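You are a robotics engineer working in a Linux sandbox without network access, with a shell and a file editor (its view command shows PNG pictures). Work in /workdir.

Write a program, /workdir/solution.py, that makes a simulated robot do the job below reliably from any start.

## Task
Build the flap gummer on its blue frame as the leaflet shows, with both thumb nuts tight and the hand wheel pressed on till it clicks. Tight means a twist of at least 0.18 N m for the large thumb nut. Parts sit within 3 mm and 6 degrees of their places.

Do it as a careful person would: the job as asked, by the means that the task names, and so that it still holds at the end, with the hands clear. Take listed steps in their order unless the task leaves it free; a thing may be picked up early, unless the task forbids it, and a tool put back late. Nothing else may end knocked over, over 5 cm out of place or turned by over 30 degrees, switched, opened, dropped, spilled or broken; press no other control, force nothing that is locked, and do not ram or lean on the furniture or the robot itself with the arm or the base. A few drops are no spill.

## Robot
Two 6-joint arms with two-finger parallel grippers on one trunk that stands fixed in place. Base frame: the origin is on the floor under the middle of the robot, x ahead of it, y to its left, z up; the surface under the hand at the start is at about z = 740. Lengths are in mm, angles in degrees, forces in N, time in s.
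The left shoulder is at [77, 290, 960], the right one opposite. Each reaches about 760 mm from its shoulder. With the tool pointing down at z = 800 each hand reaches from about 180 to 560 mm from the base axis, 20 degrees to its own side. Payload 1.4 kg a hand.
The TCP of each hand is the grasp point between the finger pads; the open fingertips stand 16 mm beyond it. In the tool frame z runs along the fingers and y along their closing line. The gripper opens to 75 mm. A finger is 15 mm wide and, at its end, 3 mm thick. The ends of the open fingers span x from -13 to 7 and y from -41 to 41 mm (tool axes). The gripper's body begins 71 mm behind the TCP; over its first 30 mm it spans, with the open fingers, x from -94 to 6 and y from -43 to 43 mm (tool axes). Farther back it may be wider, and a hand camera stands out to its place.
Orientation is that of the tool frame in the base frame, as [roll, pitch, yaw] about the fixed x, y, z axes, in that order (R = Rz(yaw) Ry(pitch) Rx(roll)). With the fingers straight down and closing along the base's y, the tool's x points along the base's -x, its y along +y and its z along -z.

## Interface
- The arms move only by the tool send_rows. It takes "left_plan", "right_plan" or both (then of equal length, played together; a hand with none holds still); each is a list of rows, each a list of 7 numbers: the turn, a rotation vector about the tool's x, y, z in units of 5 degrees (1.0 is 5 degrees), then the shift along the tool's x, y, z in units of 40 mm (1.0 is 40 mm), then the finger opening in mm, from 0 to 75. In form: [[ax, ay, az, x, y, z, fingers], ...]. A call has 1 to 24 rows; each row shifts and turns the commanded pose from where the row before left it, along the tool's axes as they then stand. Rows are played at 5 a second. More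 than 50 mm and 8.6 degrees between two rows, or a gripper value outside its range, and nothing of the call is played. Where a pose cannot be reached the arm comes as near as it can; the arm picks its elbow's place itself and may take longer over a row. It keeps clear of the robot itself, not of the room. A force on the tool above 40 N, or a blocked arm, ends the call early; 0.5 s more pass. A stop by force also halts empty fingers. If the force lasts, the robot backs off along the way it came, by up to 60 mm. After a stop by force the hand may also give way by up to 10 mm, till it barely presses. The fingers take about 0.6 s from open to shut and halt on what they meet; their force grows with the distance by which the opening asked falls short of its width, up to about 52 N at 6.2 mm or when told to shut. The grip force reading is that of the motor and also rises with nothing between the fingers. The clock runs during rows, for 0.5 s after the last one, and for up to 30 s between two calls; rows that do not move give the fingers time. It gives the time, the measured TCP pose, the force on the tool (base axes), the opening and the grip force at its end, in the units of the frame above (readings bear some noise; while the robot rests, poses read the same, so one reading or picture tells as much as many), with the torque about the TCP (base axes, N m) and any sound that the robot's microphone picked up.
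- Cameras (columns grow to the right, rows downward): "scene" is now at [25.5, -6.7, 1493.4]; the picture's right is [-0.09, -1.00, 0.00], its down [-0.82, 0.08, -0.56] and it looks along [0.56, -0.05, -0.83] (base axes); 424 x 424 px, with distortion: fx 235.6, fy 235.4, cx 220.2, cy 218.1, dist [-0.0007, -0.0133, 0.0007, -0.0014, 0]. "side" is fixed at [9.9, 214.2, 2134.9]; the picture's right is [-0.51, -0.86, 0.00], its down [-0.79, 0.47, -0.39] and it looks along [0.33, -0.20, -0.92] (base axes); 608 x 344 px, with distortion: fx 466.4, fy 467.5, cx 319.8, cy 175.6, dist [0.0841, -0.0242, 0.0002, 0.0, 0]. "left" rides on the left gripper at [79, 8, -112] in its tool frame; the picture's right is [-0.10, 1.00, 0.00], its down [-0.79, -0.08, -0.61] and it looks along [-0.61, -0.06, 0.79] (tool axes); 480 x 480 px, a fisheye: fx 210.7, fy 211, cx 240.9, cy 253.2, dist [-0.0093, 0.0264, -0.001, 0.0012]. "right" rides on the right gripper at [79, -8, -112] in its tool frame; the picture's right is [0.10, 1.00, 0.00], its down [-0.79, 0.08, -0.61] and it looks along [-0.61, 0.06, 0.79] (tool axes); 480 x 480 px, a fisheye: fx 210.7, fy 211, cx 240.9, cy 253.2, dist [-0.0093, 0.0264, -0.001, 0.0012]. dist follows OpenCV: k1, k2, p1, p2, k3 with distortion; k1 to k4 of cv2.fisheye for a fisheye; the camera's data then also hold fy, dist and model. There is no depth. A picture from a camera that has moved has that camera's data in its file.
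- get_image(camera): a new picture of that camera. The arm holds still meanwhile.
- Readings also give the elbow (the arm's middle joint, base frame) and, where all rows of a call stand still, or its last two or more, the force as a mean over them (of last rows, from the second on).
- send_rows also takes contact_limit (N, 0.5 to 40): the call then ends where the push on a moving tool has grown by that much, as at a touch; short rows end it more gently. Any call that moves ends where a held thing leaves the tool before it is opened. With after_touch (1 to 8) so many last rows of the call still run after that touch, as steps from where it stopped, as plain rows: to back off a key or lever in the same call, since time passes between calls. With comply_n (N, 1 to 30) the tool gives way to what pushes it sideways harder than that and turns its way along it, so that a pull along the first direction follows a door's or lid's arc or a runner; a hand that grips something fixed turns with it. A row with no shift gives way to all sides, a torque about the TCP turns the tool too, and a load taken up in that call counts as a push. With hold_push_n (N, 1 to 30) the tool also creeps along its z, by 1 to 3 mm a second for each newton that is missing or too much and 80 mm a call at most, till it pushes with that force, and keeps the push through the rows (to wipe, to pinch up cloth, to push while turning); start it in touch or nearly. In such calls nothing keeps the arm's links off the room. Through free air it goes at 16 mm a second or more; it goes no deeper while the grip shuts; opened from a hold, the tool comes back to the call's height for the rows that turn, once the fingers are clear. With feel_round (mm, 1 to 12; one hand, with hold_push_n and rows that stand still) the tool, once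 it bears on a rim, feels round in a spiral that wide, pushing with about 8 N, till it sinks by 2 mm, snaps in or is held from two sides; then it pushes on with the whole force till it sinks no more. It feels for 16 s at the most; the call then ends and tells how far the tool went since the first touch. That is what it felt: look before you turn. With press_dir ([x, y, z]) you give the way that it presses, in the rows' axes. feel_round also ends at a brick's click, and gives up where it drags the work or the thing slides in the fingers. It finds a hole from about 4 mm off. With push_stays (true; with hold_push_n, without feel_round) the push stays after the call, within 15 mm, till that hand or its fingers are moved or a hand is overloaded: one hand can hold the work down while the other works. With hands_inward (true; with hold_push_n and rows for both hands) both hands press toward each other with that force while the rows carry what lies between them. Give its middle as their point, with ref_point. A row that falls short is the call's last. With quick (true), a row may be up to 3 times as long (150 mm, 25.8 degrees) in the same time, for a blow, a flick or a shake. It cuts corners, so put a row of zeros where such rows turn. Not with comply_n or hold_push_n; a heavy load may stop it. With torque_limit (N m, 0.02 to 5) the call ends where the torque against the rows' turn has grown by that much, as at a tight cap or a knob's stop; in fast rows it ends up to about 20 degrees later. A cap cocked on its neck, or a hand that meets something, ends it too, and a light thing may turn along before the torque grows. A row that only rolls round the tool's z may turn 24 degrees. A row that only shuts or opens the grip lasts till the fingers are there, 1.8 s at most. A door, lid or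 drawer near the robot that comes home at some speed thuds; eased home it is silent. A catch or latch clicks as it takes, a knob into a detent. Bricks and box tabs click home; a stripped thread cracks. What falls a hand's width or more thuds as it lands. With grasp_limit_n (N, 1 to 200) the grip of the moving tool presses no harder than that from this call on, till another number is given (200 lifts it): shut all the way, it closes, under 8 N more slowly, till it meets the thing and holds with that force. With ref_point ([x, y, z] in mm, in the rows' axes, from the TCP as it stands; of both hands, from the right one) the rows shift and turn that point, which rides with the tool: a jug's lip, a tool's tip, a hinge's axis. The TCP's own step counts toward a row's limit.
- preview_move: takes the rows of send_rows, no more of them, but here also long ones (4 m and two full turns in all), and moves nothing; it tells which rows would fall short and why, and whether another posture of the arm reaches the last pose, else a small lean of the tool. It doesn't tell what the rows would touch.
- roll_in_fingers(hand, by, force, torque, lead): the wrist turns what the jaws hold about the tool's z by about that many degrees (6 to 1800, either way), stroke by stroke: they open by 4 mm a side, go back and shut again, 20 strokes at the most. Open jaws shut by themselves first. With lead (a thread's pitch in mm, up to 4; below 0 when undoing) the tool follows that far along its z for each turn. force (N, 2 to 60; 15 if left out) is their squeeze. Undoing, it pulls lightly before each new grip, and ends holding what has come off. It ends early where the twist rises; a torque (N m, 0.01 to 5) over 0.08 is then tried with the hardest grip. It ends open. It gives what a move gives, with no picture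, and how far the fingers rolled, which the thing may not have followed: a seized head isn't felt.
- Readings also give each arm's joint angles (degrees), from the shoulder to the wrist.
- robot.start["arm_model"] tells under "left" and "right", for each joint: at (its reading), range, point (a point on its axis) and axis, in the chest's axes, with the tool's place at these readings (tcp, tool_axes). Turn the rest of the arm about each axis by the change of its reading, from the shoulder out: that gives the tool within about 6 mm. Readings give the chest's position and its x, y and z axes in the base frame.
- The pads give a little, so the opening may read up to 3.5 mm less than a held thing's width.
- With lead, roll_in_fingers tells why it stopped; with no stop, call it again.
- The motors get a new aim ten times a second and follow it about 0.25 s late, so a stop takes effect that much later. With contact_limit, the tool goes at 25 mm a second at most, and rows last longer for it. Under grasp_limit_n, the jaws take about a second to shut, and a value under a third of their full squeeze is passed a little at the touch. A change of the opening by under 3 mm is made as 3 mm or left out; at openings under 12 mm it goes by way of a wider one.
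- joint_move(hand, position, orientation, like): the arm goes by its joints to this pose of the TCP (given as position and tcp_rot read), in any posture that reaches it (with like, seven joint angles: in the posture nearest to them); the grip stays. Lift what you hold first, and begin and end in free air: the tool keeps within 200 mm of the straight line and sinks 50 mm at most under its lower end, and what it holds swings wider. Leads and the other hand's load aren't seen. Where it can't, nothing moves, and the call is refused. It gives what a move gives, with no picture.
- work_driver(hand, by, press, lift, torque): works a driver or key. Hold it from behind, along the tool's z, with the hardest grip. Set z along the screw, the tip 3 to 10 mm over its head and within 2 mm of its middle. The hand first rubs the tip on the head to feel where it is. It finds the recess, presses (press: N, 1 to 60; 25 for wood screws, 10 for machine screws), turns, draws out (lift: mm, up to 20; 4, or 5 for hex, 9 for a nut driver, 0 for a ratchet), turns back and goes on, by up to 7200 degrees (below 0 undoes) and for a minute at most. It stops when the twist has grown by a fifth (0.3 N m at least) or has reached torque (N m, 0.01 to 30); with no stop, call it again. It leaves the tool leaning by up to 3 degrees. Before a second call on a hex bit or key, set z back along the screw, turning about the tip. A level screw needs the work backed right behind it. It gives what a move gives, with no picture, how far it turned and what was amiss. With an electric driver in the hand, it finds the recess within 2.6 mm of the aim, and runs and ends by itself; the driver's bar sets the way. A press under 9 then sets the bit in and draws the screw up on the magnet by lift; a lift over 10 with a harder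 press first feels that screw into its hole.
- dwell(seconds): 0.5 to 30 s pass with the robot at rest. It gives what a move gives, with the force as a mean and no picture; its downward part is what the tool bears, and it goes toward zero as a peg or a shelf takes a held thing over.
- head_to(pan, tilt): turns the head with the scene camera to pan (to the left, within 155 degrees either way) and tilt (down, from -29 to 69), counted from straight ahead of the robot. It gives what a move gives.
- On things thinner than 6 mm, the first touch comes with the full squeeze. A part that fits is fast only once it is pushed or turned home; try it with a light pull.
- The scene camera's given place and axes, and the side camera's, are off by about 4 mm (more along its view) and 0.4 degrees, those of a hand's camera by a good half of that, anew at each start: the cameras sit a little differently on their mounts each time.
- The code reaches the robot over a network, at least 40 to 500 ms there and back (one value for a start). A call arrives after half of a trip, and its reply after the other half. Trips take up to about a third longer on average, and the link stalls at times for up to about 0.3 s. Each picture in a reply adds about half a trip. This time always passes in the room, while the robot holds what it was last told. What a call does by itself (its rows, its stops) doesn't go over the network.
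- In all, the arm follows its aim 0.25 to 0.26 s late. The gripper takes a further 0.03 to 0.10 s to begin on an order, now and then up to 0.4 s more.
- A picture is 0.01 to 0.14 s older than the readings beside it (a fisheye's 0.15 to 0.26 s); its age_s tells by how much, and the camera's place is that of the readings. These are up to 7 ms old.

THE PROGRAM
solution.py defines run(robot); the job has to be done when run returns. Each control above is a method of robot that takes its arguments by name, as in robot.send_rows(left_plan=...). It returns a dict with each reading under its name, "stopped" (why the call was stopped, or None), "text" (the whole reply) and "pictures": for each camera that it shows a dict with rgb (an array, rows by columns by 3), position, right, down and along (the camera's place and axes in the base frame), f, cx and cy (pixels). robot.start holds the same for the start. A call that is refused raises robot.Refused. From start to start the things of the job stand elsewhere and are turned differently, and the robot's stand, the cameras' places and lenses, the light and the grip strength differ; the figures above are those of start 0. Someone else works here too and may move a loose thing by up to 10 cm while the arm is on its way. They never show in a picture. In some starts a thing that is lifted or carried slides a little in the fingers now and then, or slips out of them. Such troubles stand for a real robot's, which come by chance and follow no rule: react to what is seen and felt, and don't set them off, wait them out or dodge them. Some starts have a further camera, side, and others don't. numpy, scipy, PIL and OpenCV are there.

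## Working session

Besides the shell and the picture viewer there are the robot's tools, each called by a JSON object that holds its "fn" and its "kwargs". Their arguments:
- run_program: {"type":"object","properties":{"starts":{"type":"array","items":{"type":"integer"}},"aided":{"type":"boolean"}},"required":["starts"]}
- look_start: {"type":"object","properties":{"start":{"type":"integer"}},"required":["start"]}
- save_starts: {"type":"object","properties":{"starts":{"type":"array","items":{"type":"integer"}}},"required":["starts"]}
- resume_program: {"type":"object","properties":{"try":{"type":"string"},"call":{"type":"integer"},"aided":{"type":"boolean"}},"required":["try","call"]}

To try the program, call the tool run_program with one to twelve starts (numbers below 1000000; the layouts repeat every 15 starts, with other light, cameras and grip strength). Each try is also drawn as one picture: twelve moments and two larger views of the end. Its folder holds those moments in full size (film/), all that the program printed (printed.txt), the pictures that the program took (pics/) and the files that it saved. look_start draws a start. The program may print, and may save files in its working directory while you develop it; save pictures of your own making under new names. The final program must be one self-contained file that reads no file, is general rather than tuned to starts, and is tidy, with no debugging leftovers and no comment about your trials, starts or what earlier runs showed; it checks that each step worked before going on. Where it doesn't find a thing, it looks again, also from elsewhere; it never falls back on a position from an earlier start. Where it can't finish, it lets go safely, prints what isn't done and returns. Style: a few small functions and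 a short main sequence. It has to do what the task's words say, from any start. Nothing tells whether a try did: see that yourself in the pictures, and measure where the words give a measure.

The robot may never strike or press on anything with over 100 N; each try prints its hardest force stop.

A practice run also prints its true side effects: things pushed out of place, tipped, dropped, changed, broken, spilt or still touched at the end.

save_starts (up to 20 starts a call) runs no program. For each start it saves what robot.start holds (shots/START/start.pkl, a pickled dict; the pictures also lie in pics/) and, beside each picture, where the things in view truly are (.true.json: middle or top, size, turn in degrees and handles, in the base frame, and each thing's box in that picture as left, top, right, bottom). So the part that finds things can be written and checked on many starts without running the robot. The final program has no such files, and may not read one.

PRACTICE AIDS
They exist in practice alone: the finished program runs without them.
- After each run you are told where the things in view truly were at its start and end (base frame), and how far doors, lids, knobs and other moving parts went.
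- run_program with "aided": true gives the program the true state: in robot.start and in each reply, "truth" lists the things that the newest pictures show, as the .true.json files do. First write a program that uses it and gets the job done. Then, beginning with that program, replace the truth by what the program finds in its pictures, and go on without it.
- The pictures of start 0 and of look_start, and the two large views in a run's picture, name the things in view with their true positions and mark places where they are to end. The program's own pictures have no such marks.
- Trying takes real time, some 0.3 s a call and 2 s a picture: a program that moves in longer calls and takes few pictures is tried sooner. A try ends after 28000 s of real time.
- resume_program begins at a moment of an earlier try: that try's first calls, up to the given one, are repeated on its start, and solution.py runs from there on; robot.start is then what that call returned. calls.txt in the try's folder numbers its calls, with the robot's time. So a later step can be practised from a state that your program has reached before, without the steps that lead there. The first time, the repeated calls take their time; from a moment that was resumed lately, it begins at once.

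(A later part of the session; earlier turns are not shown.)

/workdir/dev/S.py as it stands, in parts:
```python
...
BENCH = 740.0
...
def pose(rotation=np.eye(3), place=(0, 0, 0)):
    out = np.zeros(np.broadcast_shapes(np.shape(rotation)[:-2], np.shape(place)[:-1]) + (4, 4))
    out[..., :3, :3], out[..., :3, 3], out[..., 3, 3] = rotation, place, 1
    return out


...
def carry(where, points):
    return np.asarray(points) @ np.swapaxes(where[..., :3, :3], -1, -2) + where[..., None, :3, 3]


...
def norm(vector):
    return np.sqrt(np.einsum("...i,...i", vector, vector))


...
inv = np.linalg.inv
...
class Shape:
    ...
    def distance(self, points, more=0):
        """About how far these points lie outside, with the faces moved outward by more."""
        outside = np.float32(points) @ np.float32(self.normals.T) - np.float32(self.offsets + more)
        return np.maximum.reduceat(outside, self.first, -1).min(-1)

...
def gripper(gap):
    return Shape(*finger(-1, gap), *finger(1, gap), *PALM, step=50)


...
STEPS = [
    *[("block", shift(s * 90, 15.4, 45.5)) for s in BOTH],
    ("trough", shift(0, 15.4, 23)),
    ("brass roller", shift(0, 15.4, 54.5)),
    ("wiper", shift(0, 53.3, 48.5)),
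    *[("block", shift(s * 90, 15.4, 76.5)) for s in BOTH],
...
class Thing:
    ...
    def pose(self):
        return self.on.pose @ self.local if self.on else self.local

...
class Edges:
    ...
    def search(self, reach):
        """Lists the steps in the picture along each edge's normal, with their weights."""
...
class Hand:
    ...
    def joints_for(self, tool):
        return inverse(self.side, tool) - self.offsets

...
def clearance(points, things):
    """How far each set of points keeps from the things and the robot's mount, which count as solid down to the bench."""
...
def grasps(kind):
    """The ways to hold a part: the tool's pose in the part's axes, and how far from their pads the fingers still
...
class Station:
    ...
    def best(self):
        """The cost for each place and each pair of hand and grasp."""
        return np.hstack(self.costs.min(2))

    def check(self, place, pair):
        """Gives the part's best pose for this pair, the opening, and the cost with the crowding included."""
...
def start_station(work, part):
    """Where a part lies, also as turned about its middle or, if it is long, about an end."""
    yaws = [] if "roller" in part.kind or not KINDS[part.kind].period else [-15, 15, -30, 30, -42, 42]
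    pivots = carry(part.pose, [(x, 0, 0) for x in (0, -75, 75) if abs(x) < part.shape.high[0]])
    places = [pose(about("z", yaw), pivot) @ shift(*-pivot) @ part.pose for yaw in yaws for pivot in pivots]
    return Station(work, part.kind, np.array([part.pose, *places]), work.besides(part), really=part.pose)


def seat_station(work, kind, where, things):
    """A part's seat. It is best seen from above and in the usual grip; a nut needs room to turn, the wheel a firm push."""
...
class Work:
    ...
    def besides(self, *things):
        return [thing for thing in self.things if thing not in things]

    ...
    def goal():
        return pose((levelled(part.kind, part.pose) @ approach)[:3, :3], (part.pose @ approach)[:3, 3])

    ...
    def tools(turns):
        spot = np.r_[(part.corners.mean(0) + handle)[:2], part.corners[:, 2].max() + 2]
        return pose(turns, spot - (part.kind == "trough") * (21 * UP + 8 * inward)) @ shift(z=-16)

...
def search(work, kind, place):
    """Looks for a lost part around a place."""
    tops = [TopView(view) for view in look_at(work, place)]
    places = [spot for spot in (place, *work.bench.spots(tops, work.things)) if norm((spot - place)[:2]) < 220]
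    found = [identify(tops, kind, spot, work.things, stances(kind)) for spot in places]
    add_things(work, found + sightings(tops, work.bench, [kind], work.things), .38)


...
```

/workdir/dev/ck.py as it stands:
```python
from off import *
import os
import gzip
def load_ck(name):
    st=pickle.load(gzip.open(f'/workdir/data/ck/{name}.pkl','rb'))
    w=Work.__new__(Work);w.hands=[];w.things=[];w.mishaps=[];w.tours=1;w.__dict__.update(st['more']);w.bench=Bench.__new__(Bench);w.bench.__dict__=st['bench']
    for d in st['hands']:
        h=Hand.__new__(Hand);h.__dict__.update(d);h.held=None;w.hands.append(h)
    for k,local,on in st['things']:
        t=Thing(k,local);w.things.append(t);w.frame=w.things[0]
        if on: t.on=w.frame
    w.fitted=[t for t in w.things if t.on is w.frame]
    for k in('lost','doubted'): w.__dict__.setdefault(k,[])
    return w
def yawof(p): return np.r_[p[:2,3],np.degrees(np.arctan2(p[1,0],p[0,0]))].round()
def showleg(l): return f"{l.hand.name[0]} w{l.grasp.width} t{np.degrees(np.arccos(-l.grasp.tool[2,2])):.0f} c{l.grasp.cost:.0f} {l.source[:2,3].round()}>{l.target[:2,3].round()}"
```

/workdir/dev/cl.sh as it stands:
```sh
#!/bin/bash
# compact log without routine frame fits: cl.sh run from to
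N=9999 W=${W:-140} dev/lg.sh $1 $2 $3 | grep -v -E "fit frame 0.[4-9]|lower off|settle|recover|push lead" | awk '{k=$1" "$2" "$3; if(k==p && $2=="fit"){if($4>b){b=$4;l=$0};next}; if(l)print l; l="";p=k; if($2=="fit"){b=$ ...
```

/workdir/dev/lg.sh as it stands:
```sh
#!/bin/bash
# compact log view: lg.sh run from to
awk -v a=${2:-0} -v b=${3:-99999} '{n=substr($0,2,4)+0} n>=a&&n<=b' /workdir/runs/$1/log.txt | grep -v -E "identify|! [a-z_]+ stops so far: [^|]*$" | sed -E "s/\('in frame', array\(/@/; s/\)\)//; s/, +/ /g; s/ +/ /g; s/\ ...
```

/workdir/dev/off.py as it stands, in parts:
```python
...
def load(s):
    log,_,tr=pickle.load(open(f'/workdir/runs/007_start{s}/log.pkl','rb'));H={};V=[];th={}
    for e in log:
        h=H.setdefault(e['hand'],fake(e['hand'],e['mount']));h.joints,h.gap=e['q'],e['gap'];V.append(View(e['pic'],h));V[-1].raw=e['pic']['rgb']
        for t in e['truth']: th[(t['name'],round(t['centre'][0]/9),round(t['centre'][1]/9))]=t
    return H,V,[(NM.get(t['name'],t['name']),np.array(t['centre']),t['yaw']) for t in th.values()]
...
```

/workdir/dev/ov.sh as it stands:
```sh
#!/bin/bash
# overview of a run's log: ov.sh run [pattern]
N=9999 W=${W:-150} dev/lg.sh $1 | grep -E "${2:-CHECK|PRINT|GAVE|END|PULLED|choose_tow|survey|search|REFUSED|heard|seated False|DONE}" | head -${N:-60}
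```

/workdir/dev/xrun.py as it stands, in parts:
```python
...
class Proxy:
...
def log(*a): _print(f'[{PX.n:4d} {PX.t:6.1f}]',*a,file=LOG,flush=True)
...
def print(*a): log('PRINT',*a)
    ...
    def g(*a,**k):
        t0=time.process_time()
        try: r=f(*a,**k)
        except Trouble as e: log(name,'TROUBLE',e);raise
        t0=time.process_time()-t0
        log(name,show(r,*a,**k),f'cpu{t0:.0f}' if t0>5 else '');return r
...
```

```bash
cd /workdir && python3 - <<'E'
import re,glob,collections
D=collections.defaultdict(list);sh=[]
for d in sorted(glob.glob('/workdir/runs/02[56]_start*')):
    tag='';prev=None
    for l in open(d+'/log.txt'):
        if 'CHECKPOINT' in l: tag=l.split()[-1]
        m=re.search(r'^\[ *(\d+).*grip (\d+)/\d+ -> ([\d.]+) ([-\d.]+)',l)
        if m:
            if int(m[2])>0:
                sh.append(int(m[2])-float(m[3]))
                if prev and prev[0]==0 and prev[1]>3: D[tag].append(round(float(m[3])-prev[1]))
            prev=int(m[2]),float(m[3])
for t,v in D.items(): print(t,sorted(collections.Counter(v).items()))
print(len(sh),sorted(round(x,1) for x in sh)[-12:])
E
grep -c "see_mounted None" runs/02[56]_start*/log.txt | grep -v ":0"; grep -B3 -A1 "see_mounted None" runs/02[56]_start*/log.txt | grep -v "fit frame" | cut -c1-200 | head -30
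```

```text
frame [(17, 2), (20, 55), (21, 16), (22, 50)]
0 [(21, 1), (22, 19)]
1 [(22, 20)]
2 [(8, 9), (21, 12), (22, 2)]
3 [(4, 1), (8, 19), (9, 1)]
4 [(14, 7), (17, 3), (18, 8), (20, 1), (22, 6)]
5 [(22, 21)]
6 [(20, 1), (21, 2), (22, 26)]
7 [(8, 1), (18, 3), (21, 2), (22, 14)]
8 [(17, 20), (18, 2), (21, 4)]
9 [(17, 15), (18, 7), (21, 6), (22, 2)]
10 [(8, 13), (21, 1), (22, 7)]
11 [(8, 13), (21, 3), (22, 7)]
12 [(19, 2), (20, 159), (21, 107), (22, 14)]
13 [(19, 1), (20, 168), (21, 90), (22, 16)]
14 [(8, 1), (21, 7), (22, 14)]
15 [(8, 16), (15, 1), (16, 1), (19, 1), (20, 4)]
16 [(8, 16), (21, 1), (22, 9)]
17 [(8, 16), (21, 2), (22, 7)]
1149 [0.6, 0.6, 0.6, 0.6, 0.6, 0.6, 0.6, 0.6, 0.7, 0.7, 0.7, 4.1]
runs/025_start19/log.txt:4
runs/026_start60/log.txt:1
runs/025_start19/log.txt-[ 761 1416.2]    fit nut 0.09 moved [ 0.   0.  -0.   1.1 -0.7 -2.1] ('in frame', array([ -0. ,  -0. ,  -0. , -90.6,  36.5, 124.9])) 
runs/025_start19/log.txt-[ 761 1416.2]    fit nut 0.06 moved [ 0.  -0.   0.  -0.3 -0.1 -0.5] ('in frame', array([  0. ,   0. ,   0. , -89.7,  35.4, 129.5])) 
runs/025_start19/log.txt-[ 761 1416.2]    fit nut 0.04 moved [ 0.  -0.   0.  -1.3 -0.5 -1.7] ('in frame', array([  0. ,   0. ,   0. , -88.6,  35.1, 132.3])) 
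runs/025_start19/log.txt:[ 761 1416.2] see_mounted None 
runs/025_start19/log.txt-[ 761 1416.2] turn_down TROUBLE the nut is not on its stud
--
runs/025_start19/log.txt-[ 770 1430.0]    fit nut 0.13 moved [ 0.   0.   0.   2.1 -1.9 -1.4] ('in frame', array([ -0. ,   0. ,   0. , -90.9,  38.1, 125.6])) 
runs/025_start19/log.txt-[ 770 1430.0]    fit nut 0.06 moved [ 0.   0.   0.   2.  -1.3 -1.5] ('in frame', array([ -0. ,  -0. ,   0. , -91.1,  37.5, 128.5])) 
runs/025_start19/log.txt-[ 770 1430.0]    fit nut 0.06 moved [-0.  -0.  -0.  -1.4  0.4 -0.7] ('in frame', array([  0. ,   0. ,  -0. , -88.9,  34.4, 133.3])) 
runs/025_start19/log.txt:[ 770 1430.0] see_mounted None 
runs/025_start19/log.txt-[ 770 1430.0] turn_down TROUBLE the nut is not on its stud
--
runs/025_start19/log.txt-[ 779 1443.4]    fit nut 0.12 moved [-0.   0.   0.  -0.5 -0.  -2. ] ('in frame', array([  0. ,  -0. ,   0. , -89.6,  35.2, 125. ])) 
runs/025_start19/log.txt-[ 779 1443.4]    fit nut 0.06 moved [ 0.   0.  -0.   1.1 -2.1 -1.5] ('in frame', array([ -0. ,   0. ,  -0. , -89.9,  37.8, 128.5])) 
runs/025_start19/log.txt-[ 779 1443.4]    fit nut 0.03 moved [ 0.   0.   0.   0.1 -0.2 -0.2] ('in frame', array([ -0. ,  -0. ,   0. , -90. ,  35.7, 133.8])) 
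runs/025_start19/log.txt:[ 779 1443.4] see_mounted None 
runs/025_start19/log.txt-[ 779 1443.4] turn_down TROUBLE the nut is not on its stud
--
runs/025_start19/log.txt-[ 792 1471.8]    fit nut 0.17 moved [ 0.  -0.  -0.  -0.2  0.9 -2.8] ('in frame', array([ -0. ,   0. ,  -0. , -90.3,  34.5, 124.2])) 
runs/025_start19/log.txt-[ 792 1471.8]    fit nut 0.13 moved [-0.  -0.   0.   0.3  0.6 -0.3] ('in frame', array([  0. ,   0. ,   0. , -90.6,  35. , 129.7])) 
runs/025_start19/log.txt-[ 792 1471.8]    fit nut 0.12 moved [ 0.  -0.  -0.  -0.1  0.8 -2.1] ('in frame', array([ -0. ,   0. ,  -0. , -90.3,  34.7, 131.9])) 
runs/025_start19/log.txt:[ 792 1471.8] see_mounted None 
runs/025_start19/log.txt-[ 792 1471.8] turn_down TROUBLE the nut is not on its stud
--
runs/026_start60/log.txt-[ 493 1179.4]    fit brass roller 0.12 moved [-0.1  0.1 -2.  -1.6  3.7  0.8] ('in frame', array([-0.1,  0.1, -2. , -1.6, 19.1, 67.3])) TRUE [7.  9.8] foot 85 tilt 90
runs/026_start60/log.txt-[ 493 1179.4]    fit brass roller 0.18 moved [-0.   0.2 -2.5 -1.2  3.6  1.7] ('in frame', array([-0. ,  0.2, -2.5, -1.2, 19. , 76.2])) TRUE [7.  9.8] foot 85 tilt 90
runs/026_start60/log.txt-[ 493 1179.4]    fit brass roller 0.20 moved [ 0.   3.1 -2.5 -0.9  3.1 -0.2] ('in frame', array([ 0. ,  3.1, -2.5, -0.9, 18.5, 84.3])) TRUE [7.  9.8] foot 85 tilt 90
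runs/026_start60/log.txt:[ 493 1179.4] see_mounted None 
runs/026_start60/log.txt-[ 493 1179.4] mount  
```

```bash
cd /workdir && cat > /tmp/t3.py <<'E'
from ck import *
def ck(s,tag):
    fs=sorted(glob.glob(f'data/ck/{s}_*.pkl'),key=os.path.getmtime)[::-1]
    f=next(f for f in fs if pickle.load(gzip.open(f,'rb'))['tag']==tag);return load_ck(os.path.basename(f)[:-4])
E
cp /tmp/t3.py dev/ckt.py; cat > /tmp/t3.py <<'E'
from ckt import *
w=ck(60,3)
for t in w.things: print(t.kind,yawof(t.pose),end='; ')
p=next(p for p in w.loose if p.kind=='brass roller');kind,seat=STEPS[3]
src=start_station(w,p);goal=seat_station(w,kind,w.frame.pose@seat,w.besides(p))
G=grasps(kind);n=len(G)
def tilt(g):
    z=g.tool[:3,2]; return round(np.degrees(np.arctan2(z[0],-z[2])))
a,b=src.best()[0],goal.best()[0]
print()
for i in np.flatnonzero(np.isfinite(a+b))[:30]:
    r=[]
    for st in (src,goal):
        for _ in range(24):
            c=st.check(0,i)
            if np.isfinite(c[2]):break
        r.append(round(float(c[2]),1))
    print(i//n,tilt(G[i%n]),G[i%n].tool[:3,3].round(),round(a[i],1),round(b[i],1),r)
print(np.isfinite(a).sum(),np.isfinite(b).sum())
print([(tilt(G[i]),int(G[i].tool[1,1]),round(a[i],1)) for i in range(n) if np.isfinite(a[i]) and G[i].cost==0])
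print([(tilt(G[i]),int(G[i].tool[1,1]),round(b[i],1)) for i in range(n) if np.isfinite(b[i]) and G[i].cost==0])
E
./py /tmp/t3.py
```

```text
frame [447. 193. -97.]; block [453. 101. -97.]; block [474. 280. -97.]; rest [ 670. -306.  122.]; rack [667. 357.  63.]; buffer [ 465. -192.    1.]; nut [ 525. -250.    5.]; fence [397. -87. 136.]; fence [ 563. -435.   91.]; table [ 663. -305.  122.]; nut [ 389. -327.    6.]; wheel [ 405. -481.    8.]; block [ 541. -153.  -35.]; buffer [ 696. -417.    4.]; cap [ 655. -173.   72.]; cap [ 515. -340.  159.]; block [704.   3.  91.]; red roller [705. 334.  63.]; brass roller [ 630.  372. -117.]; trough [463. 191. -97.]; wiper [518. 473.   4.]; 
0 -50 [-14.   0.   5.] 5.6 2.3 [inf, inf]
0 -50 [26.  0.  5.] 4.1 2.6 [inf, inf]
0 -50 [6. 0. 5.] 4.8 2.3 [inf, inf]
0 -40 [-16.   0.   6.] 4.0 1.4 [inf, inf]
0 -40 [24.  0.  6.] 3.4 1.6 [inf, inf]
0 -40 [4. 0. 6.] 3.7 1.6 [6.8, inf]
0 -30 [-17.   0.   7.] 4.0 0.8 [7.7, inf]
0 -30 [23.  0.  7.] 3.3 0.9 [inf, inf]
0 -30 [3. 0. 7.] 3.6 0.8 [6.3, inf]
0 -20 [-19.   0.   7.] 3.9 0.4 [9.4, inf]
0 -20 [21.  0.  7.] 3.5 0.5 [inf, inf]
0 -20 [1. 0. 7.] 3.7 0.5 [6.5, inf]
0 -10 [-20.   0.   7.] 4.4 0.3 [inf, 4.8]
0 -10 [20.  0.  7.] 3.9 0.3 [8.4, inf]
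0 -10 [-0.  0.  7.] 4.1 0.3 [inf, inf]
0 0 [-22.   0.   7.] 6.1 0.3 [inf, 3.7]
0 0 [18.  0.  7.] 4.9 0.2 [inf, 4.9]
0 0 [-2.  0.  7.] 5.5 0.2 [inf, 5.1]
0 10 [16.  0.  7.] 8.2 0.3 [inf, 9.1]
0 -45 [-15.   0.   6.] 4.2 1.9 [inf, inf]
0 -45 [25.  0.  6.] 3.6 1.9 [inf, inf]
0 -45 [5. 0. 6.] 3.8 1.9 [inf, inf]
0 20 [19. -0.  7.] 3.0 0.5 [inf, inf]
0 20 [-21.   0.   7.] 16.2 0.5 [inf, inf]
0 20 [-1.  0.  7.] 3.7 0.5 [inf, inf]
0 10 [20. -0.  7.] 1.7 0.5 [inf, 4.7]
0 10 [-20.   0.   7.] 2.8 0.4 [inf, inf]
0 10 [ 0. -0.  7.] 2.1 0.4 [inf, inf]
0 0 [22. -0.  7.] 1.1 0.7 [inf, 4.9]
0 0 [-18.   0.   7.] 1.6 0.4 [inf, 5.1]
58 105
[(-50, 1, np.float64(4.8)), (-40, 1, np.float64(3.7)), (-30, 1, np.float64(3.6)), (-20, 0, np.float64(3.7)), (-10, 1, np.float64(4.1)), (0, 1, np.float64(5.5)), (-45, 1, np.float64(3.8)), (20, 0, np.float64(3.7)), (10, -1, np.float64(2.1)), (0, -1, np.float64(1.4)), (-10, -1, np.float64(0.9)), (-20, 0, np.float64(0.9)), (-30, -1, np.float64(1.0)), (-40, -1, np.float64(1.3)), (-50, -1, np.float64(1.8)), (-45, -1, np.float64(1.5)), (-53, -1, np.float64(2.0)), (-56, -1, np.float64(2.2)), (-59, -1, np.float64(2.4))]
[(-50, 1, np.float64(2.3)), (-40, 1, np.float64(1.6)), (-30, 1, np.float64(0.8)), (-20, 0, np.float64(0.5)), (-10, 1, np.float64(0.3)), (0, 1, np.float64(0.2)), (10, 1, np.float64(0.3)), (20, 0, np.float64(0.5)), (30, 1, np.float64(2.6)), (40, 1, np.float64(7.5)), (50, 1, np.float64(11.1)), (-45, 1, np.float64(1.9)), (45, 1, np.float64(10.7)), (53, 1, np.float64(11.5)), (56, 1, np.float64(12.0)), (59, 1, np.float64(12.7)), (50, -1, np.float64(1.9)), (40, -1, np.float64(1.2)), (30, -1, np.float64(0.8)), (20, 0, np.float64(0.5)), (10, -1, np.float64(0.4)), (0, -1, np.float64(0.5)), (-10, -1, np.float64(0.9)), (-20, 0, np.float64(1.7)), (-30, -1, np.float64(5.4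)), (45, -1, np.float64(1.5))]
```

```bash
cd /workdir && cat >> dev/ckt.py <<'E'
def tilt(g):
    z=g.tool[:3,2]; return round(np.degrees(np.arctan2(z[0],-z[2])))
def why(hand,tool,gap,things):
    hull = hand.hull(hand.joints_for(tool), gap);heights, reach = hull[:, 2] - BENCH, norm(hull - tool[:3, 3]);out=[]
    for t in things:
        a=clearance(hull[reach<170],[t]);b=clearance(hull[reach>=170],[t])-10;c=gripper(round(gap)).distance(carry(inv(tool),t.corners)).min()
        if min(a,b,c)<3:
            k=np.argmin(clearance(hull[:,None],[t])-10*(reach>=170));out.append((t.kind,round(float(a),1),round(float(b),1),round(float(c),1),carry(inv(tool),hull[k])[0].round().tolist()))
    return out,round(float(np.where(reach < 60, 10 * heights + 20, heights - 1).min()),1)
E
cat > /tmp/t3.py <<'E'
from ckt import *
w=ck(60,3)
p=next(p for p in w.loose if p.kind=='brass roller');kind,seat=STEPS[3]
src=start_station(w,p);goal=seat_station(w,kind,w.frame.pose@seat,w.besides(p))
G=grasps(kind);n=len(G);h=w.hands[0]
for st,name in ((src,'src'),(goal,'goal')):
  for i,g in enumerate(G):
    if g.cost==0 and abs(tilt(g))<=20:
        c=st.costs[0,0,:,i]
        for s in np.argsort(c)[:2]:
            if np.isfinite(c[s]):
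                T=st.tools[0,s,i];print(name,tilt(g),int(np.sign(g.tool[1,1])),'roll',round(np.degrees(np.arcsin(T[2,1]))),round(c[s],1),why(h,T,st.openings[0,s,i],w.besides(p)))
E
./py /tmp/t3.py
```

```text
src -20 1 roll 60 3.7 ([('frame', 8.0, 2.3, 8.7, [-87.0, -5.0, -194.0]), ('rack', -15.2, 15.0, 4.5, [-7.0, -29.0, 13.0])], -96.3)
src -20 1 roll 45 4.0 ([('frame', 9.8, -1.8, 6.4, [-88.0, -17.0, -164.0]), ('rack', -12.5, 15.0, 12.2, [-2.0, -28.0, 16.0])], -68.8)
src -10 1 roll 60 4.1 ([('rack', -15.3, 15.0, 19.6, [-2.0, -28.0, 16.0])], -96.6)
src -10 1 roll 45 5.2 ([('rack', -12.7, 15.0, 22.9, [-2.0, -28.0, 16.0])], -70.6)
src 0 1 roll 60 5.5 ([('rack', -15.3, 15.0, 36.0, [3.0, -28.0, 16.0])], -96.8)
src 20 -1 roll -60 3.7 ([('rack', -15.2, 15.0, 4.7, [-7.0, 29.0, 13.0]), ('wiper', -3.5, 15.0, -9.8, [-46.0, 53.0, -64.0])], -96.3)
src 10 -1 roll -45 2.1 ([('rack', -12.7, 15.0, 23.2, [-2.0, 28.0, 16.0]), ('wiper', -2.4, 15.0, -0.2, [-80.0, 52.0, -51.0])], -70.6)
src 10 -1 roll -60 2.6 ([('rack', -15.3, 15.0, 23.1, [-2.0, 28.0, 16.0]), ('wiper', -4.9, 15.0, -2.7, [-52.0, 53.0, -64.0])], -96.6)
src 0 -1 roll -30 1.4 ([('rack', -8.3, 15.0, 39.8, [3.0, 28.0, 16.0])], -27.2)
src 0 -1 roll -45 1.5 ([('rack', -12.7, 15.0, 38.7, [3.0, 28.0, 16.0]), ('wiper', -1.1, 15.0, 11.1, [-80.0, 52.0, -51.0])], -70.9)
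src -10 -1 roll -30 0.9 ([('rack', -9.0, 15.0, 54.8, [3.0, 28.0, 16.0])], -33.6)
src -10 -1 roll -45 1.4 ([('rack', -13.2, 15.0, 53.7, [3.0, 28.0, 16.0])], -76.1)
src -20 -1 roll -30 0.9 ([('frame', 0.7, 15.0, 81.8, [89.0, 22.0, -137.0]), ('rack', -9.4, 15.0, 61.1, [6.0, 26.0, 16.0])], -38.3)
src -20 -1 roll -15 1.1 ([('rack', -4.1, 15.0, 61.9, [5.0, 26.0, 16.0])], 14.5)
goal -20 1 roll 14 0.5 ([('frame', -3.2, 15.0, -10.1, [-73.0, -20.0, -48.0]), ('trough', 0.7, 15.0, 28.0, [-11.0, -25.0, 8.0])], 62.6)
goal -20 1 roll 29 0.9 ([('frame', -5.2, 15.0, -11.0, [-53.0, -42.0, -39.0]), ('trough', -0.2, 15.0, 21.1, [-20.0, -27.0, -2.0])], 51.9)
goal -10 1 roll 14 0.3 ([('frame', -3.1, 15.0, -8.8, [-83.0, 31.0, -52.0]), ('trough', 0.3, 15.0, 41.0, [-11.0, -25.0, 8.0])], 70.3)
goal -10 1 roll -1 0.8 ([('frame', -6.3, 15.0, -5.5, [-83.0, -24.0, -52.0]), ('trough', 0.5, 15.0, 47.1, [-2.0, -23.0, 16.0])], 79.5)
goal 0 1 roll 14 0.2 ([('frame', 0.1, 15.0, 0.5, [-90.0, 37.0, -64.0]), ('trough', 1.1, 15.0, 51.3, [-11.0, -25.0, 8.0])], 77.2)
goal 0 1 roll -1 0.5 ([('frame', -0.0, 15.0, -1.0, [-90.0, 22.0, -68.0]), ('trough', 0.5, 15.0, 55.3, [3.0, -23.0, 16.0])], 86.6)
goal 10 1 roll 14 0.3 ([('trough', 1.6, 15.0, 58.5, [6.0, -25.0, 6.0])], 82.9)
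goal 10 1 roll -1 0.4 ([('trough', 0.5, 15.0, 61.5, [3.0, -23.0, 16.0])], 92.5)
goal 20 1 roll 14 0.5 ([('trough', 0.3, 15.0, 62.4, [6.0, -25.0, 6.0])], 85.4)
goal 20 1 roll -1 0.6 ([('trough', 0.5, 15.0, 64.6, [3.0, -23.0, 16.0])], 96.8)
goal 20 -1 roll -14 0.5 ([('frame', -3.2, 15.0, -10.1, [-74.0, 20.0, -48.0]), ('trough', 0.7, 15.0, 28.0, [-11.0, 25.0, 8.0])], 62.8)
goal 20 -1 roll 1 0.5 ([('frame', -5.1, 15.0, -8.4, [-73.0, -20.0, -64.0]), ('trough', 0.5, 15.0, 34.6, [-2.0, -23.0, 16.0])], 71.7)
goal 10 -1 roll 1 0.4 ([('frame', -6.3, 15.0, -5.5, [-83.0, -24.0, -52.0]), ('trough', 0.5, 15.0, 47.1, [-2.0, -23.0, 16.0])], 79.7)
goal 10 -1 roll -14 0.5 ([('frame', -3.1, 15.0, -8.8, [-83.0, -30.0, -52.0]), ('trough', 0.3, 15.0, 41.0, [-11.0, 25.0, 8.0])], 70.5)
goal 0 -1 roll 1 0.5 ([('frame', -0.0, 15.0, -1.0, [-90.0, -22.0, -68.0]), ('trough', 0.5, 15.0, 55.3, [3.0, -23.0, 16.0])], 86.7)
goal 0 -1 roll -14 0.6 ([('frame', 0.1, 15.0, 0.5, [-90.0, -37.0, -64.0]), ('trough', 1.1, 15.0, 51.3, [-11.0, 25.0, 8.0])], 77.3)
goal -10 -1 roll 1 0.9 ([('trough', 0.5, 15.0, 61.5, [3.0, -23.0, 16.0])], 92.6)
goal -10 -1 roll -14 1.1 ([('trough', 1.6, 15.0, 58.5, [6.0, 25.0, 6.0])], 83.0)
goal -20 -1 roll 1 1.7 ([('trough', 0.5, 15.0, 64.6, [3.0, -23.0, 16.0])], 96.7)
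goal -20 -1 roll -14 2.3 ([('trough', 0.3, 15.0, 62.4, [6.0, 25.0, 6.0])], 85.4)
```

```bash
cd /workdir; N=30 W=220 dev/cl.sh 026_start67 240 266; echo; N=45 W=220 dev/cl.sh 026_start69 305 345
```

```text
256 survey 21 missing [] offsets [-2.6 -0.8 -0.2 -5 -0.8 0.9] [-3.1 0.1 -0.3 2.4 -1.2 2.5] cpu42
256 choose_tow [492 -166 38] > [415 2 89] n 3 cost 17 way ['block'] cpu6
256 plan block 19.1 l w20.6 t30 c0 [523 -35]>[456 228] q[-15 39 15 -55 30 75] || l w20.6 t10 c0 [456 228]>[401 92] q[-28 33 2 -38 6 29] 
259 ! send_rows stopped in row 24: the arm was blocked; 
260 PRINT Trying again since the left arm was stopped: stopped in row 24: the arm was blocked; 
261 grip 75/200 -> 75.1 0.1 z 323.5 F [-0.7 0.2 -0.6]
262 grip 75/200 -> 75.1 0.0 z 323.6 F [-0.2 -0.6 -1.3]

305 grip 41/200 -> 41.2 0.1 z 59.9 F [0.9 -0.4 0.3]
307 fit brass roller 0.52 moved [0 0.1 -0.1 0.4 -0.2 -1.3] @[0 0.1 -0.1 0.4 15.5 53.2] TRUE [9.5 15.2] foot 36 tilt 90
307 see_mounted [0 0.1 -0.1 0.1 -0.4 -1.3] 
307 mount 
307 CHECKPOINT 4
307 plan wiper 26.3 l w8.2 t20 c0 [27 503]>[180 552] q[84 32 34 -59 -18 63] || l w8.2 t10 c0 [180 552]>[454 401] q[16 37 2 -44 10 69] 
310 fit wiper 0.87 moved [-0.9 -0.7 0.3 -2.3 0.2 4.1] z 4.1 
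312 fit wiper 0.05 moved [-0.3 0 1.4 0 0.7 -0.1] z 4.0 
314 fit wiper 0.02 moved [0 0 1.4 0 -0.1 -0.1] z 4.0 
314 PRINT Trying again since the wiper is not where it was.
315 grip 29/200 -> 29.4 0.1 z 108.6 F [-0.1 0.5 -0.6]
316 grip 49/200 -> 49.4 0.0 z 108.6 F [0.1 0.2 -0.8]
323 search 21 missing [] offsets [0 -0.3 0.2 1.1 -0.6 2.2] [-1.7 -0.5 0.3 3.4 2.1 0.6] 
323 plan wiper 28.7 l w8.2 t40 c0 [82 465]>[132 532] q[47 47 23 -41 29 -42] || l w8.2 t10 c0 [132 532]>[454 401] q[16 37 2 -44 10 69] 
324 ! send_rows stopped in row 18: the arm was blocked (arm near the robot's body); 
324 REFUSED joint_move it found no way there; nothing moved
325 PRINT Trying again since the left arm was stopped: stopped in row 18: the arm was blocked (arm near the robot's body); 
326 grip 75/200 -> 75.0 0.0 z 127.7 F [-0.9 0.7 -3.1]
327 grip 75/200 -> 75.0 0.0 z 129.1 F [1.0 0.3 -2.5]
334 search 21 missing [] offsets [0 -0.3 0.2 1.1 -0.6 2.2] [-1.7 -0.5 0.3 3.4 2.1 0.6] 
334 plan wiper 32.4 l w8.2 t30 c0 [82 466]>[180 552] q[88 39 29 -54 -26 57] || l w8.2 t10 c0 [180 552]>[454 401] q[16 37 2 -44 10 69] 
337 fit wiper 0.69 moved [-0.7 -0.2 0.2 -1.7 0.7 1.6] z 1.6 
338 ! send_rows out of reach approached as far as the arm can: row 1 (row 1: the arm would meet the robot's body; short by 8.0 mm and 0.0 degrees)
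341 fit wiper 0.49 moved [0.2 -0.2 -0.1 0 -0.3 0.1] z 1.7 
343 grip 0/200 -> 7.5 54.3 z 31.5 F [-0.4 0.0 -0.9]
344 pick True 
```

```bash
cd /workdir && cat dev/raw.py | head -20; ./py dev/raw.py 026_start67 left 255 263 | cut -c1-220; grep -n -i "force\|blocked" runs/026_start67/log.txt | cut -c1-250 | head; grep -n -E "^ *(25[6-9]|260)\b" runs/026_start67/calls.txt | cut -c1-200; N=40 W=200 dev/ov.sh 026_start67 "PULL|survey|TROUBLE"
```

```text
# raw.py RUN hand from to : joint readings per call
from show import *
np.set_printoptions(precision=1,suppress=True,linewidth=200)
run,name,a,b=sys.argv[1],sys.argv[2],int(sys.argv[3]),int(sys.argv[4]);side=1 if name=='left' else -1
for d in calls(run):
    if d[0]=='call' and a<=d[1]<=b and name+'_position' in d[4] and d[2]!='get_image':
        r=d[4];q=np.delete(r[name + "_joint angles"], 2) * [-side, 1, 1, 1, side, side] - [0, 0, 90, 90, 90 * side, 0];rows=d[3].get(name+'_plan')
        print(d[1],d[2][:4],len(rows) if rows else '','q',q,'p',np.array(r[name+'_position']),'w',r[name+'_width'],'F',r[name+'_force'],(r['stopped'] or '')[:14])
255 join  q [ 60.2 -24.9  14.2  -9.3  -0.2  -0.6] p [ 149.5  455.4 1062.9] w 74.8 F [-0.3, -0.2, 0.3] 
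257 send  q [ 60.2 -24.9  14.2  -9.3  -0.2  -0.6] p [ 149.5  455.4 1062.7] w 74.8 F [0.1, -0.3, 0.8] 
258 join  q [ 60.2 -24.9  14.2  -9.3  -0.2  -0.6] p [ 149.5  455.4 1062.7] w 74.8 F [0.4, 0.1, -0.5] 
259 send 24 q [-31.5  51.2 -70.2 -19.1 -10.3 -19.5] p [ 524.    -2.5 1047. ] w 74.8 F [1.8, -0.5, 0.6] stopped in row
260 join  q [-31.5  51.8 -71.1 -18.5 -10.3 -19.4] p [ 524.    -2.1 1045.4] w 74.8 F [1.1, -0.3, -0.2] 
261 send  q [-31.5  51.1 -71.6 -19.  -10.3 -19.4] p [ 524.7   -2.8 1055.5] w 74.8 F [-2.5, 1.6, -0.8] 
262 send  q [-31.5  51.1 -71.6 -19.  -10.3 -19.4] p [ 524.7   -2.9 1055.6] w 74.8 F [-2.2, 2.8, -0.7] 
263 send  q [-31.5  51.4 -72.6 -18.4 -10.3 -19.4] p [ 524.6   -2.7 1057.9] w 74.8 F [-2.4, 1.7, 0.7] 
128:[ 259  556.4]    ! send_rows stopped in row 24 (left hand): the arm was blocked; the commanded pose is now the measured one
129:[ 260  557.2] pick TROUBLE the left arm was stopped: stopped in row 24 (left hand): the arm was blocked; the commanded pose is now the measured one
130:[ 260  557.2] PRINT Trying again, since the left arm was stopped: stopped in row 24 (left hand): the arm was blocked; the commanded pose is now the measured one.
186:[ 331  720.6]    ! send_rows stopped in row 8 (right hand): the force on the tool passed its limit at 40 N (the readings are from after the stop); the commanded pose is now the measured one
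187:[ 332  721.4] drag TROUBLE the right arm was stopped: stopped in row 8 (right hand): the force on the tool passed its limit at 40 N (the readings are from after the stop); the commanded pose is now the measured one
773:[ 870 1771.4] FORCED FLIP
256:256 536.9 s get_image
257:257 549.2 s send_rows
258:258 550.1 s joint_move
259:259 556.4 s send_rows
260:260 557.2 s joint_move
78 survey 21 missing [] offsets [-2.6 -0.1 -1.5 -3.8 -0.7 0.7] [-3.3 -0.1 0.1 2.2 -0.8 2.7] cpu29
139 PULL right pin [-90 35.4 123] by [-117.8 -22.9] z [18.3 -31.7 -43.7] y [-49.4 -28.5 0] q [36.8 51.6 -19.3 -31.5 -39.1 82.6]
256 survey 21 missing [] offsets [-2.6 -0.8 -0.2 -5 -0.8 0.9] [-3.1 0.1 -0.3 2.4 -1.2 2.5] cpu42
260 pick TROUBLE the left arm was stopped: stopped in row 24 (left hand): the arm was blocked; the commanded pose is now the measured one
273 PULL right pin [66 -51.1 77] by [-111.6 44.2] z [0 36.6 -43.7] y [57 0 0] q [2 70.9 -46.1 -26.1 41.2 -91.1]
294 PULLED [492 -166 38] want [384 -143 53] got [381 -137 53] pin off [-3.1 4.8]
304 pick TROUBLE the block is not where it was
317 PULL right pin [66 -51.1 77] by [-30.9 73.8] z [-9.5 35.4 -43.7] y [55.1 14.8 0] q [8.9 52.7 -9.8 -37.5 40.5 -80.6]
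332 drag TROUBLE the right arm was stopped: stopped in row 8 (right hand): the force on the tool passed its limit at 40 N (the readings are from after the stop); the commanded pose is now the measured
336 PULLED [381 -137 53] want [363 -91 73] got [369 -110 69] pin off [9.3 -25.1]
354 PULL right pin [-66 -51.1 77] by [-13.3 37.7] z [-9.5 35.4 -43.7] y [55.1 14.8 0] q [-1.5 42.1 11.3 -39.8 38.4 -67.6]
371 PULLED [369 -110 69] want [356 -72 69] got [356 -79 72] pin off [4.8 -5.1]
371 PULL left pin [66 -51.1 77] by [37.6 113.9] z [-9.7 -16.9 -53.6] y [-49.4 28.5 0] q [-28.1 56.7 -26.7 -24.3 -19.2 89.8]
396 PULLED [356 -79 72] want [409 18 88] got [417 -3 100] pin off [-5.7 -10.7]
396 PULL left pin [90 35.4 123] by [20.1 34.6] z [25.9 25.9 -43.7] y [40.3 -40.3 0] q [-55.1 37.7 7.5 -28.9 39.6 -74.6]
414 PULLED [417 -3 100] want [424 24 91] got [411 25 88] pin off [-7.6 2.5]
425 pick TROUBLE the block is not where it was
1033 screw_on TROUBLE the nut is upside down
```

```bash
cd /workdir && N=30 W=200 dev/lg.sh 026_start67 296 337 | grep -v "fit frame\|lower"; C=0 G=3 S=420 ./py dev/show.py 026_start67 304 322 335 2>&1 | tail -3
```

```text
301 fit block 0.36 moved [0.2 0.2 5.6 10.2 -21.8 -0.8] z -0.8 
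301 pick False 
301 plan block 19.0 l w20.6 t40 c0 [541 -47]>[460 228] q[-19 40 16 -57 40 78] || l w20.6 t10 c0 [460 228]>[399 98] q[-27 32 4 -39 6 28] 
304 fit block 0.16 moved [0 0.5 -0.4 -5.3 28.8 0] z 0.0 
304 pick TROUBLE the block is not where it was
304 PRINT Trying again since the block is not where it was.
305 grip 75/200 -> 74.8 0.1 z 93.5 F [-2.2 1.5 -0.6]
306 grip 75/200 -> 74.8 0.0 z 93.6 F [-1.7 0.1 -0.3]
317 search 21 missing [] offsets [-2.6 -0.8 -0.2 -5 -0.8 0.9] [-3.1 0.1 -0.3 2.4 -1.2 2.5] cpu7
317 recover cpu7
317 PULL right pin [66 -51.1 77] by [-30.9 73.8] z [-9.5 35.4 -43.7] y [55.1 14.8 0] q [8.9 52.7 -9.8 -37.5 40.5 -80.6]
326 settle 1 calls left [-0.1 0.5 -0.1 0.6 -0.5 -0.3]
327 grip 0/200 -> 5.4 58.0 z 87.6 F [-2.8 0.7 -0.3]
327 take_pin 
328 push lead [4.7 0.4 1 4.5 7.8 0.7] short [-1.1 0 -0.6 -0.5 -1 0] off [1.5 1.1 -0.1 8.5 -6.1 6.6] gap 5.8 F [4.2 -10.6 -0.9] [-0.05 -0.14 -0.04]
329 push lead [4.2 0.3 0.4 2.8 7.7 0.5] short [1.1 -0.1 0 -1.4 -0.2 -1] off [0.4 0.3 0.8 -5.1 -3.2 -5.1] gap 5.8 F [4.3 -16.8 0.6] [0.03 -0.09 0.02]
330 push lead [4.6 0.1 0.1 0.8 7.9 -0.1] short [1.8 0.8 0.1 -1.2 2.3 0.1] off [-0.8 -2.3 1.7 -13.1 2 -11.5] gap 5.8 F [3.2 -20.0 4.4] [-0.24 0.09 0.1]
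331 ! send_rows stopped in row 8 (right hand): the force on the tool passed its limit at 40 N (the readings are from after the stop); the commanded pose is now the measured one
332 drag TROUBLE the right arm was stopped: stopped in row 8 (right hand): the force on the tool passed its limit at 40 N (the readings are from after the stop); the commanded pose is now the measured
333 grip 0/200 -> 5.8 58.0 z 86.7 F [-0.8 0.0 -0.9]
334 grip 26/200 -> 25.8 0.1 z 86.7 F [-1.7 -1.0 -0.3]
336 PULLED [381 -137 53] want [363 -91 73] got [369 -110 69] pin off [9.3 -25.1]
336 choose_tow [369 -110 69] > [413 22 85] n 2 cost 12 way ['block'] cpu7
336 plan block 21.9 r w20.6 t20 c0 [507 -27]>[476 -228] q[16 42 5 -56 -18 -74] || r w20.6 t30 c0 [476 -228]>[406 113] q[58 56 -37 -37 -24 -59] 
```

View /tmp/o.png

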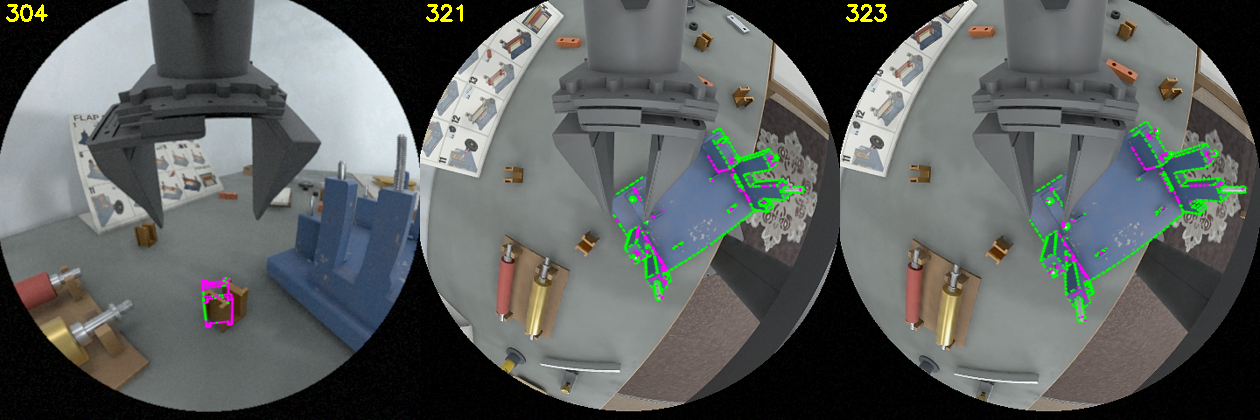

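```bash
cd /workdir && N=75 W=170 dev/cl.sh 026_start65 1120 1330 | grep -v "rub \|grip 75"; echo; N=40 W=170 dev/cl.sh 026_start69 1080 1160 | grep -v "grip 75"
```

```text
1130 thread True 
1138 ! send_rows stopped in row 4: the arm was blocked; 
1145 fit wheel 0.34 moved [0.1 -0.1 0 0 0.6 0.1] @[-0.3 89.6 -0.2 113.3 14.1 83.4] 
1149 fit wheel 0.41 moved [0.2 -0.2 0 0 0 0] @[-0.3 88.9 -2.7 117.5 10.3 92.5] 
1154 dip 10.0 went 6.5 F [1.1 3.2 -0.6]
1155 dip 10.0 went 7.1 F [1.2 1.9 -0.4]
1156 dip 10.0 went 10.5 F [0.4 4.4 -1.0]
1157 dip 10.0 went 6.9 F [-1.2 1.7 0.5]
1157 PRINT Trying again since the wheel's hub does not meet the shaft.
1162 fit wheel 0.44 moved [-0.4 -0.3 0 0 -0.9 0.1] @[-1.1 -0.4 -3.1 -233.7 -41.2 21.9] 
1165 grip 0/200 -> 52.5 54.1 z 24.1 F [-0.7 0.5 -0.8]
1166 grip 74/200 -> 74.4 0.1 z 24.2 F [-0.5 0.4 0.2]
1167 set_down 
1167 plan wheel 23.8 r w54 t53 c0 [576 -291]>[414 13] q[63 69 -32 -36 -54 29] 
1170 fit wheel 0.69 moved [-0.1 -1.4 0 -9 -0.5 2] z 2.0 
1172 fit wheel 0.56 moved [-0.1 -1.6 0 -0.2 -2.1 -0.6] z 1.4 
1175 grip 0/200 -> 52.5 53.6 z 23.8 F [1.3 0.6 0.5]
1176 pick True 
1180 fit wheel 0.47 moved [0.3 -2.4 0 0 -0.3 2.2] @[-0.9 88.5 2.1 133.8 15.7 88.6] 
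1182 fit wheel 0.43 moved [-0.7 -1.9 0 0 0.2 -1] @[-1.2 89.5 1.9 111 17.5 76.5] 
1189 fit wheel 0.43 moved [-0.1 -0.2 0 0 -0.1 0.1] @[-3.2 88.8 0.9 114.2 13.6 76.8] 
1191 dip 10.0 went 1.9 F [-0.4 -3.6 -0.1]
1191 along sight -6.9
1191 feel_height 
1201 thread True 
1209 ! send_rows stopped in row 4: the arm was blocked; 
1223 thread False 
1234 thread True 
1242 ! send_rows stopped in row 4: the arm was blocked; 
1248 fit wheel 0.21 moved [-0.4 0.5 0 0 0.1 0.6] @[0.3 90.7 0.1 110.6 16.5 79.2] 
1248 PRINT Trying again since the wheel is not in the fingers as it was.
1253 fit wheel 0.22 moved [-0.4 -0.1 0 0 0.3 0.7] @[-0.6 -0.1 -3.4 -224.6 -49.7 29.6] 
1257 grip 0/200 -> 52.5 54.4 z 23.7 F [-2.3 -0.6 -1.2]
1258 grip 74/200 -> 74.4 0.0 z 23.7 F [-0.4 -0.1 0.7]
1259 set_down 
1259 plan wheel 27.7 r w54 t50 c0 [587 -284]>[414 13] q[63 74 -40 -28 -56 25] 
1262 fit wheel 0.35 moved [-0.1 -1.5 0 3.8 -2.4 -7.5] z -7.5 
1262 PRINT Trying again since the wheel is not where it was.
1271 search 21 missing [] offsets [-0.8 -0.1 -0.5 -0.1 0 -1.7] [-0.6 -0.1 -0.2 1.6 -0.9 -0.3] 
1271 plan wheel 36.7 r w54 t10 c0 [585 -286]>[380 156] q[49 76 -56 -25 10 -108] || l w54 t40 c0 [380 156]>[414 13] q[-20 41 14 -76 -53 -24] 
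1274 fit wheel 0.82 moved [-0.1 4.4 0 0.8 0.5 0.8] z 6.9 
1276 fit wheel 0.80 moved [0.3 1.7 0 -0.4 0.4 -0.6] z 6.7 
1279 grip 0/200 -> 52.8 53.8 z 27.6 F [-1.3 0.9 0.2]
1280 pick True 
1284 fit wheel 0.65 moved [0.8 0.2 0 0.1 0.5 1.3] @[-3.3 -1.5 -3.4 257.4 -6.5 42.3] 
1288 grip 0/200 -> 52.8 53.6 z 34.4 F [5.4 5.4 2.4]
1289 grip 74/200 -> 73.6 0.1 z 33.2 F [1.9 1.6 0.9]
1290 set_down 

1081 grip 0/200 -> 13.0 53.9 z 26.5 F [0.5 -1.4 0.2]
1082 grip 35/200 -> 35.0 0.0 z 26.6 F [1.1 -1.4 0.1]
1083 set_down 
1083 plan fence 12.2 l w51.6 t0 c0 [93 730]>[360 340] q[15 19 30 -50 0 70] 
1087 fit fence 0.82 moved [0.3 0.6 -0.5 1.4 1.1 8.8] z 8.8 
1089 fit fence 0.82 moved [0.3 0.7 0 0.2 -0.1 -0.3] z 8.5 
1094 dip 36.2 went 2.8 F [-0.8 -6.6 11.8]
1094 PRINT Trying again since the fingers do not get down beside the fence.
1103 search 21 missing [] offsets [0 -0.3 0.2 1.1 -0.6 2.2] [-1.7 -0.5 0.3 3.4 2.1 0.6] 
1103 plan fence 16.2 l w51.6 t0 c0 [95 730]>[360 340] q[15 19 30 -50 0 70] 
1106 fit fence 0.82 moved [-0.5 -0.5 0.1 -1.2 0.3 8.1] z 8.1 
1108 fit fence 0.82 moved [0.3 -0.8 -0.1 -0.2 0.1 0.3] z 8.4 
1113 dip 35.8 went 3.1 F [-0.5 -2.7 14.2]
1113 PRINT Trying again since the fingers do not get down beside the fence.
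1122 search 21 missing [] offsets [0 -0.3 0.2 1.1 -0.6 2.2] [-1.7 -0.5 0.3 3.4 2.1 0.6] 
1122 plan fence 20.2 l w51.6 t0 c0 [94 731]>[360 340] q[15 19 30 -50 0 70] 
1125 fit fence 0.82 moved [-0.1 -0.6 -0.2 -1.2 0.5 8.3] z 8.3 
1127 fit fence 0.82 moved [-0.2 -0.5 -0.2 -0.7 0.4 0.2] z 8.5 
1132 dip 36.4 went 3.0 F [-0.4 -2.1 12.7]
1132 PRINT Trying again since the fingers do not get down beside the fence.
1141 search 21 missing [] offsets [0 -0.3 0.2 1.1 -0.6 2.2] [-1.7 -0.5 0.3 3.4 2.1 0.6] 
1141 plan fence 20.3 l w14 t0 c0 [95 730]>[88 668] q[89 45 7 -52 1 29] || l w51.6 t0 c0 [88 668]>[360 340] q[15 19 30 -50 0 70] 
1144 fit fence 0.82 moved [0.1 0 0 -0.8 1.8 8.5] z 8.5 
1146 fit fence 0.77 moved [0.1 0.1 0.1 0.3 0.1 0.7] z 9.2 
1149 dip 14.7 went 4.9 F [0.6 -3.5 3.9]
1149 along sight -0.5
1150 grip 0/200 -> 13.1 53.9 z 27.5 F [0.0 -0.1 0.2]
1151 pick True 
1154 fit fence 0.75 moved [-0.5 0.3 -0.4 -0.1 -1.5 -0] @[-0.1 -0.8 -58.1 -250.6 -321.4 28.3] TRUE [-252 -319.1] foot 19 tilt 2
1157 grip 0/200 -> 13.1 54.2 z 26.1 F [0.1 -1.4 1.8]
1158 grip 35/200 -> 35.1 0.1 z 26.2 F [-0.2 -1.2 0.5]
1159 set_down 
1159 plan fence 11.9 l w51.6 t0 c0 [87 670]>[360 340] q[15 19 30 -50 0 70] 
```

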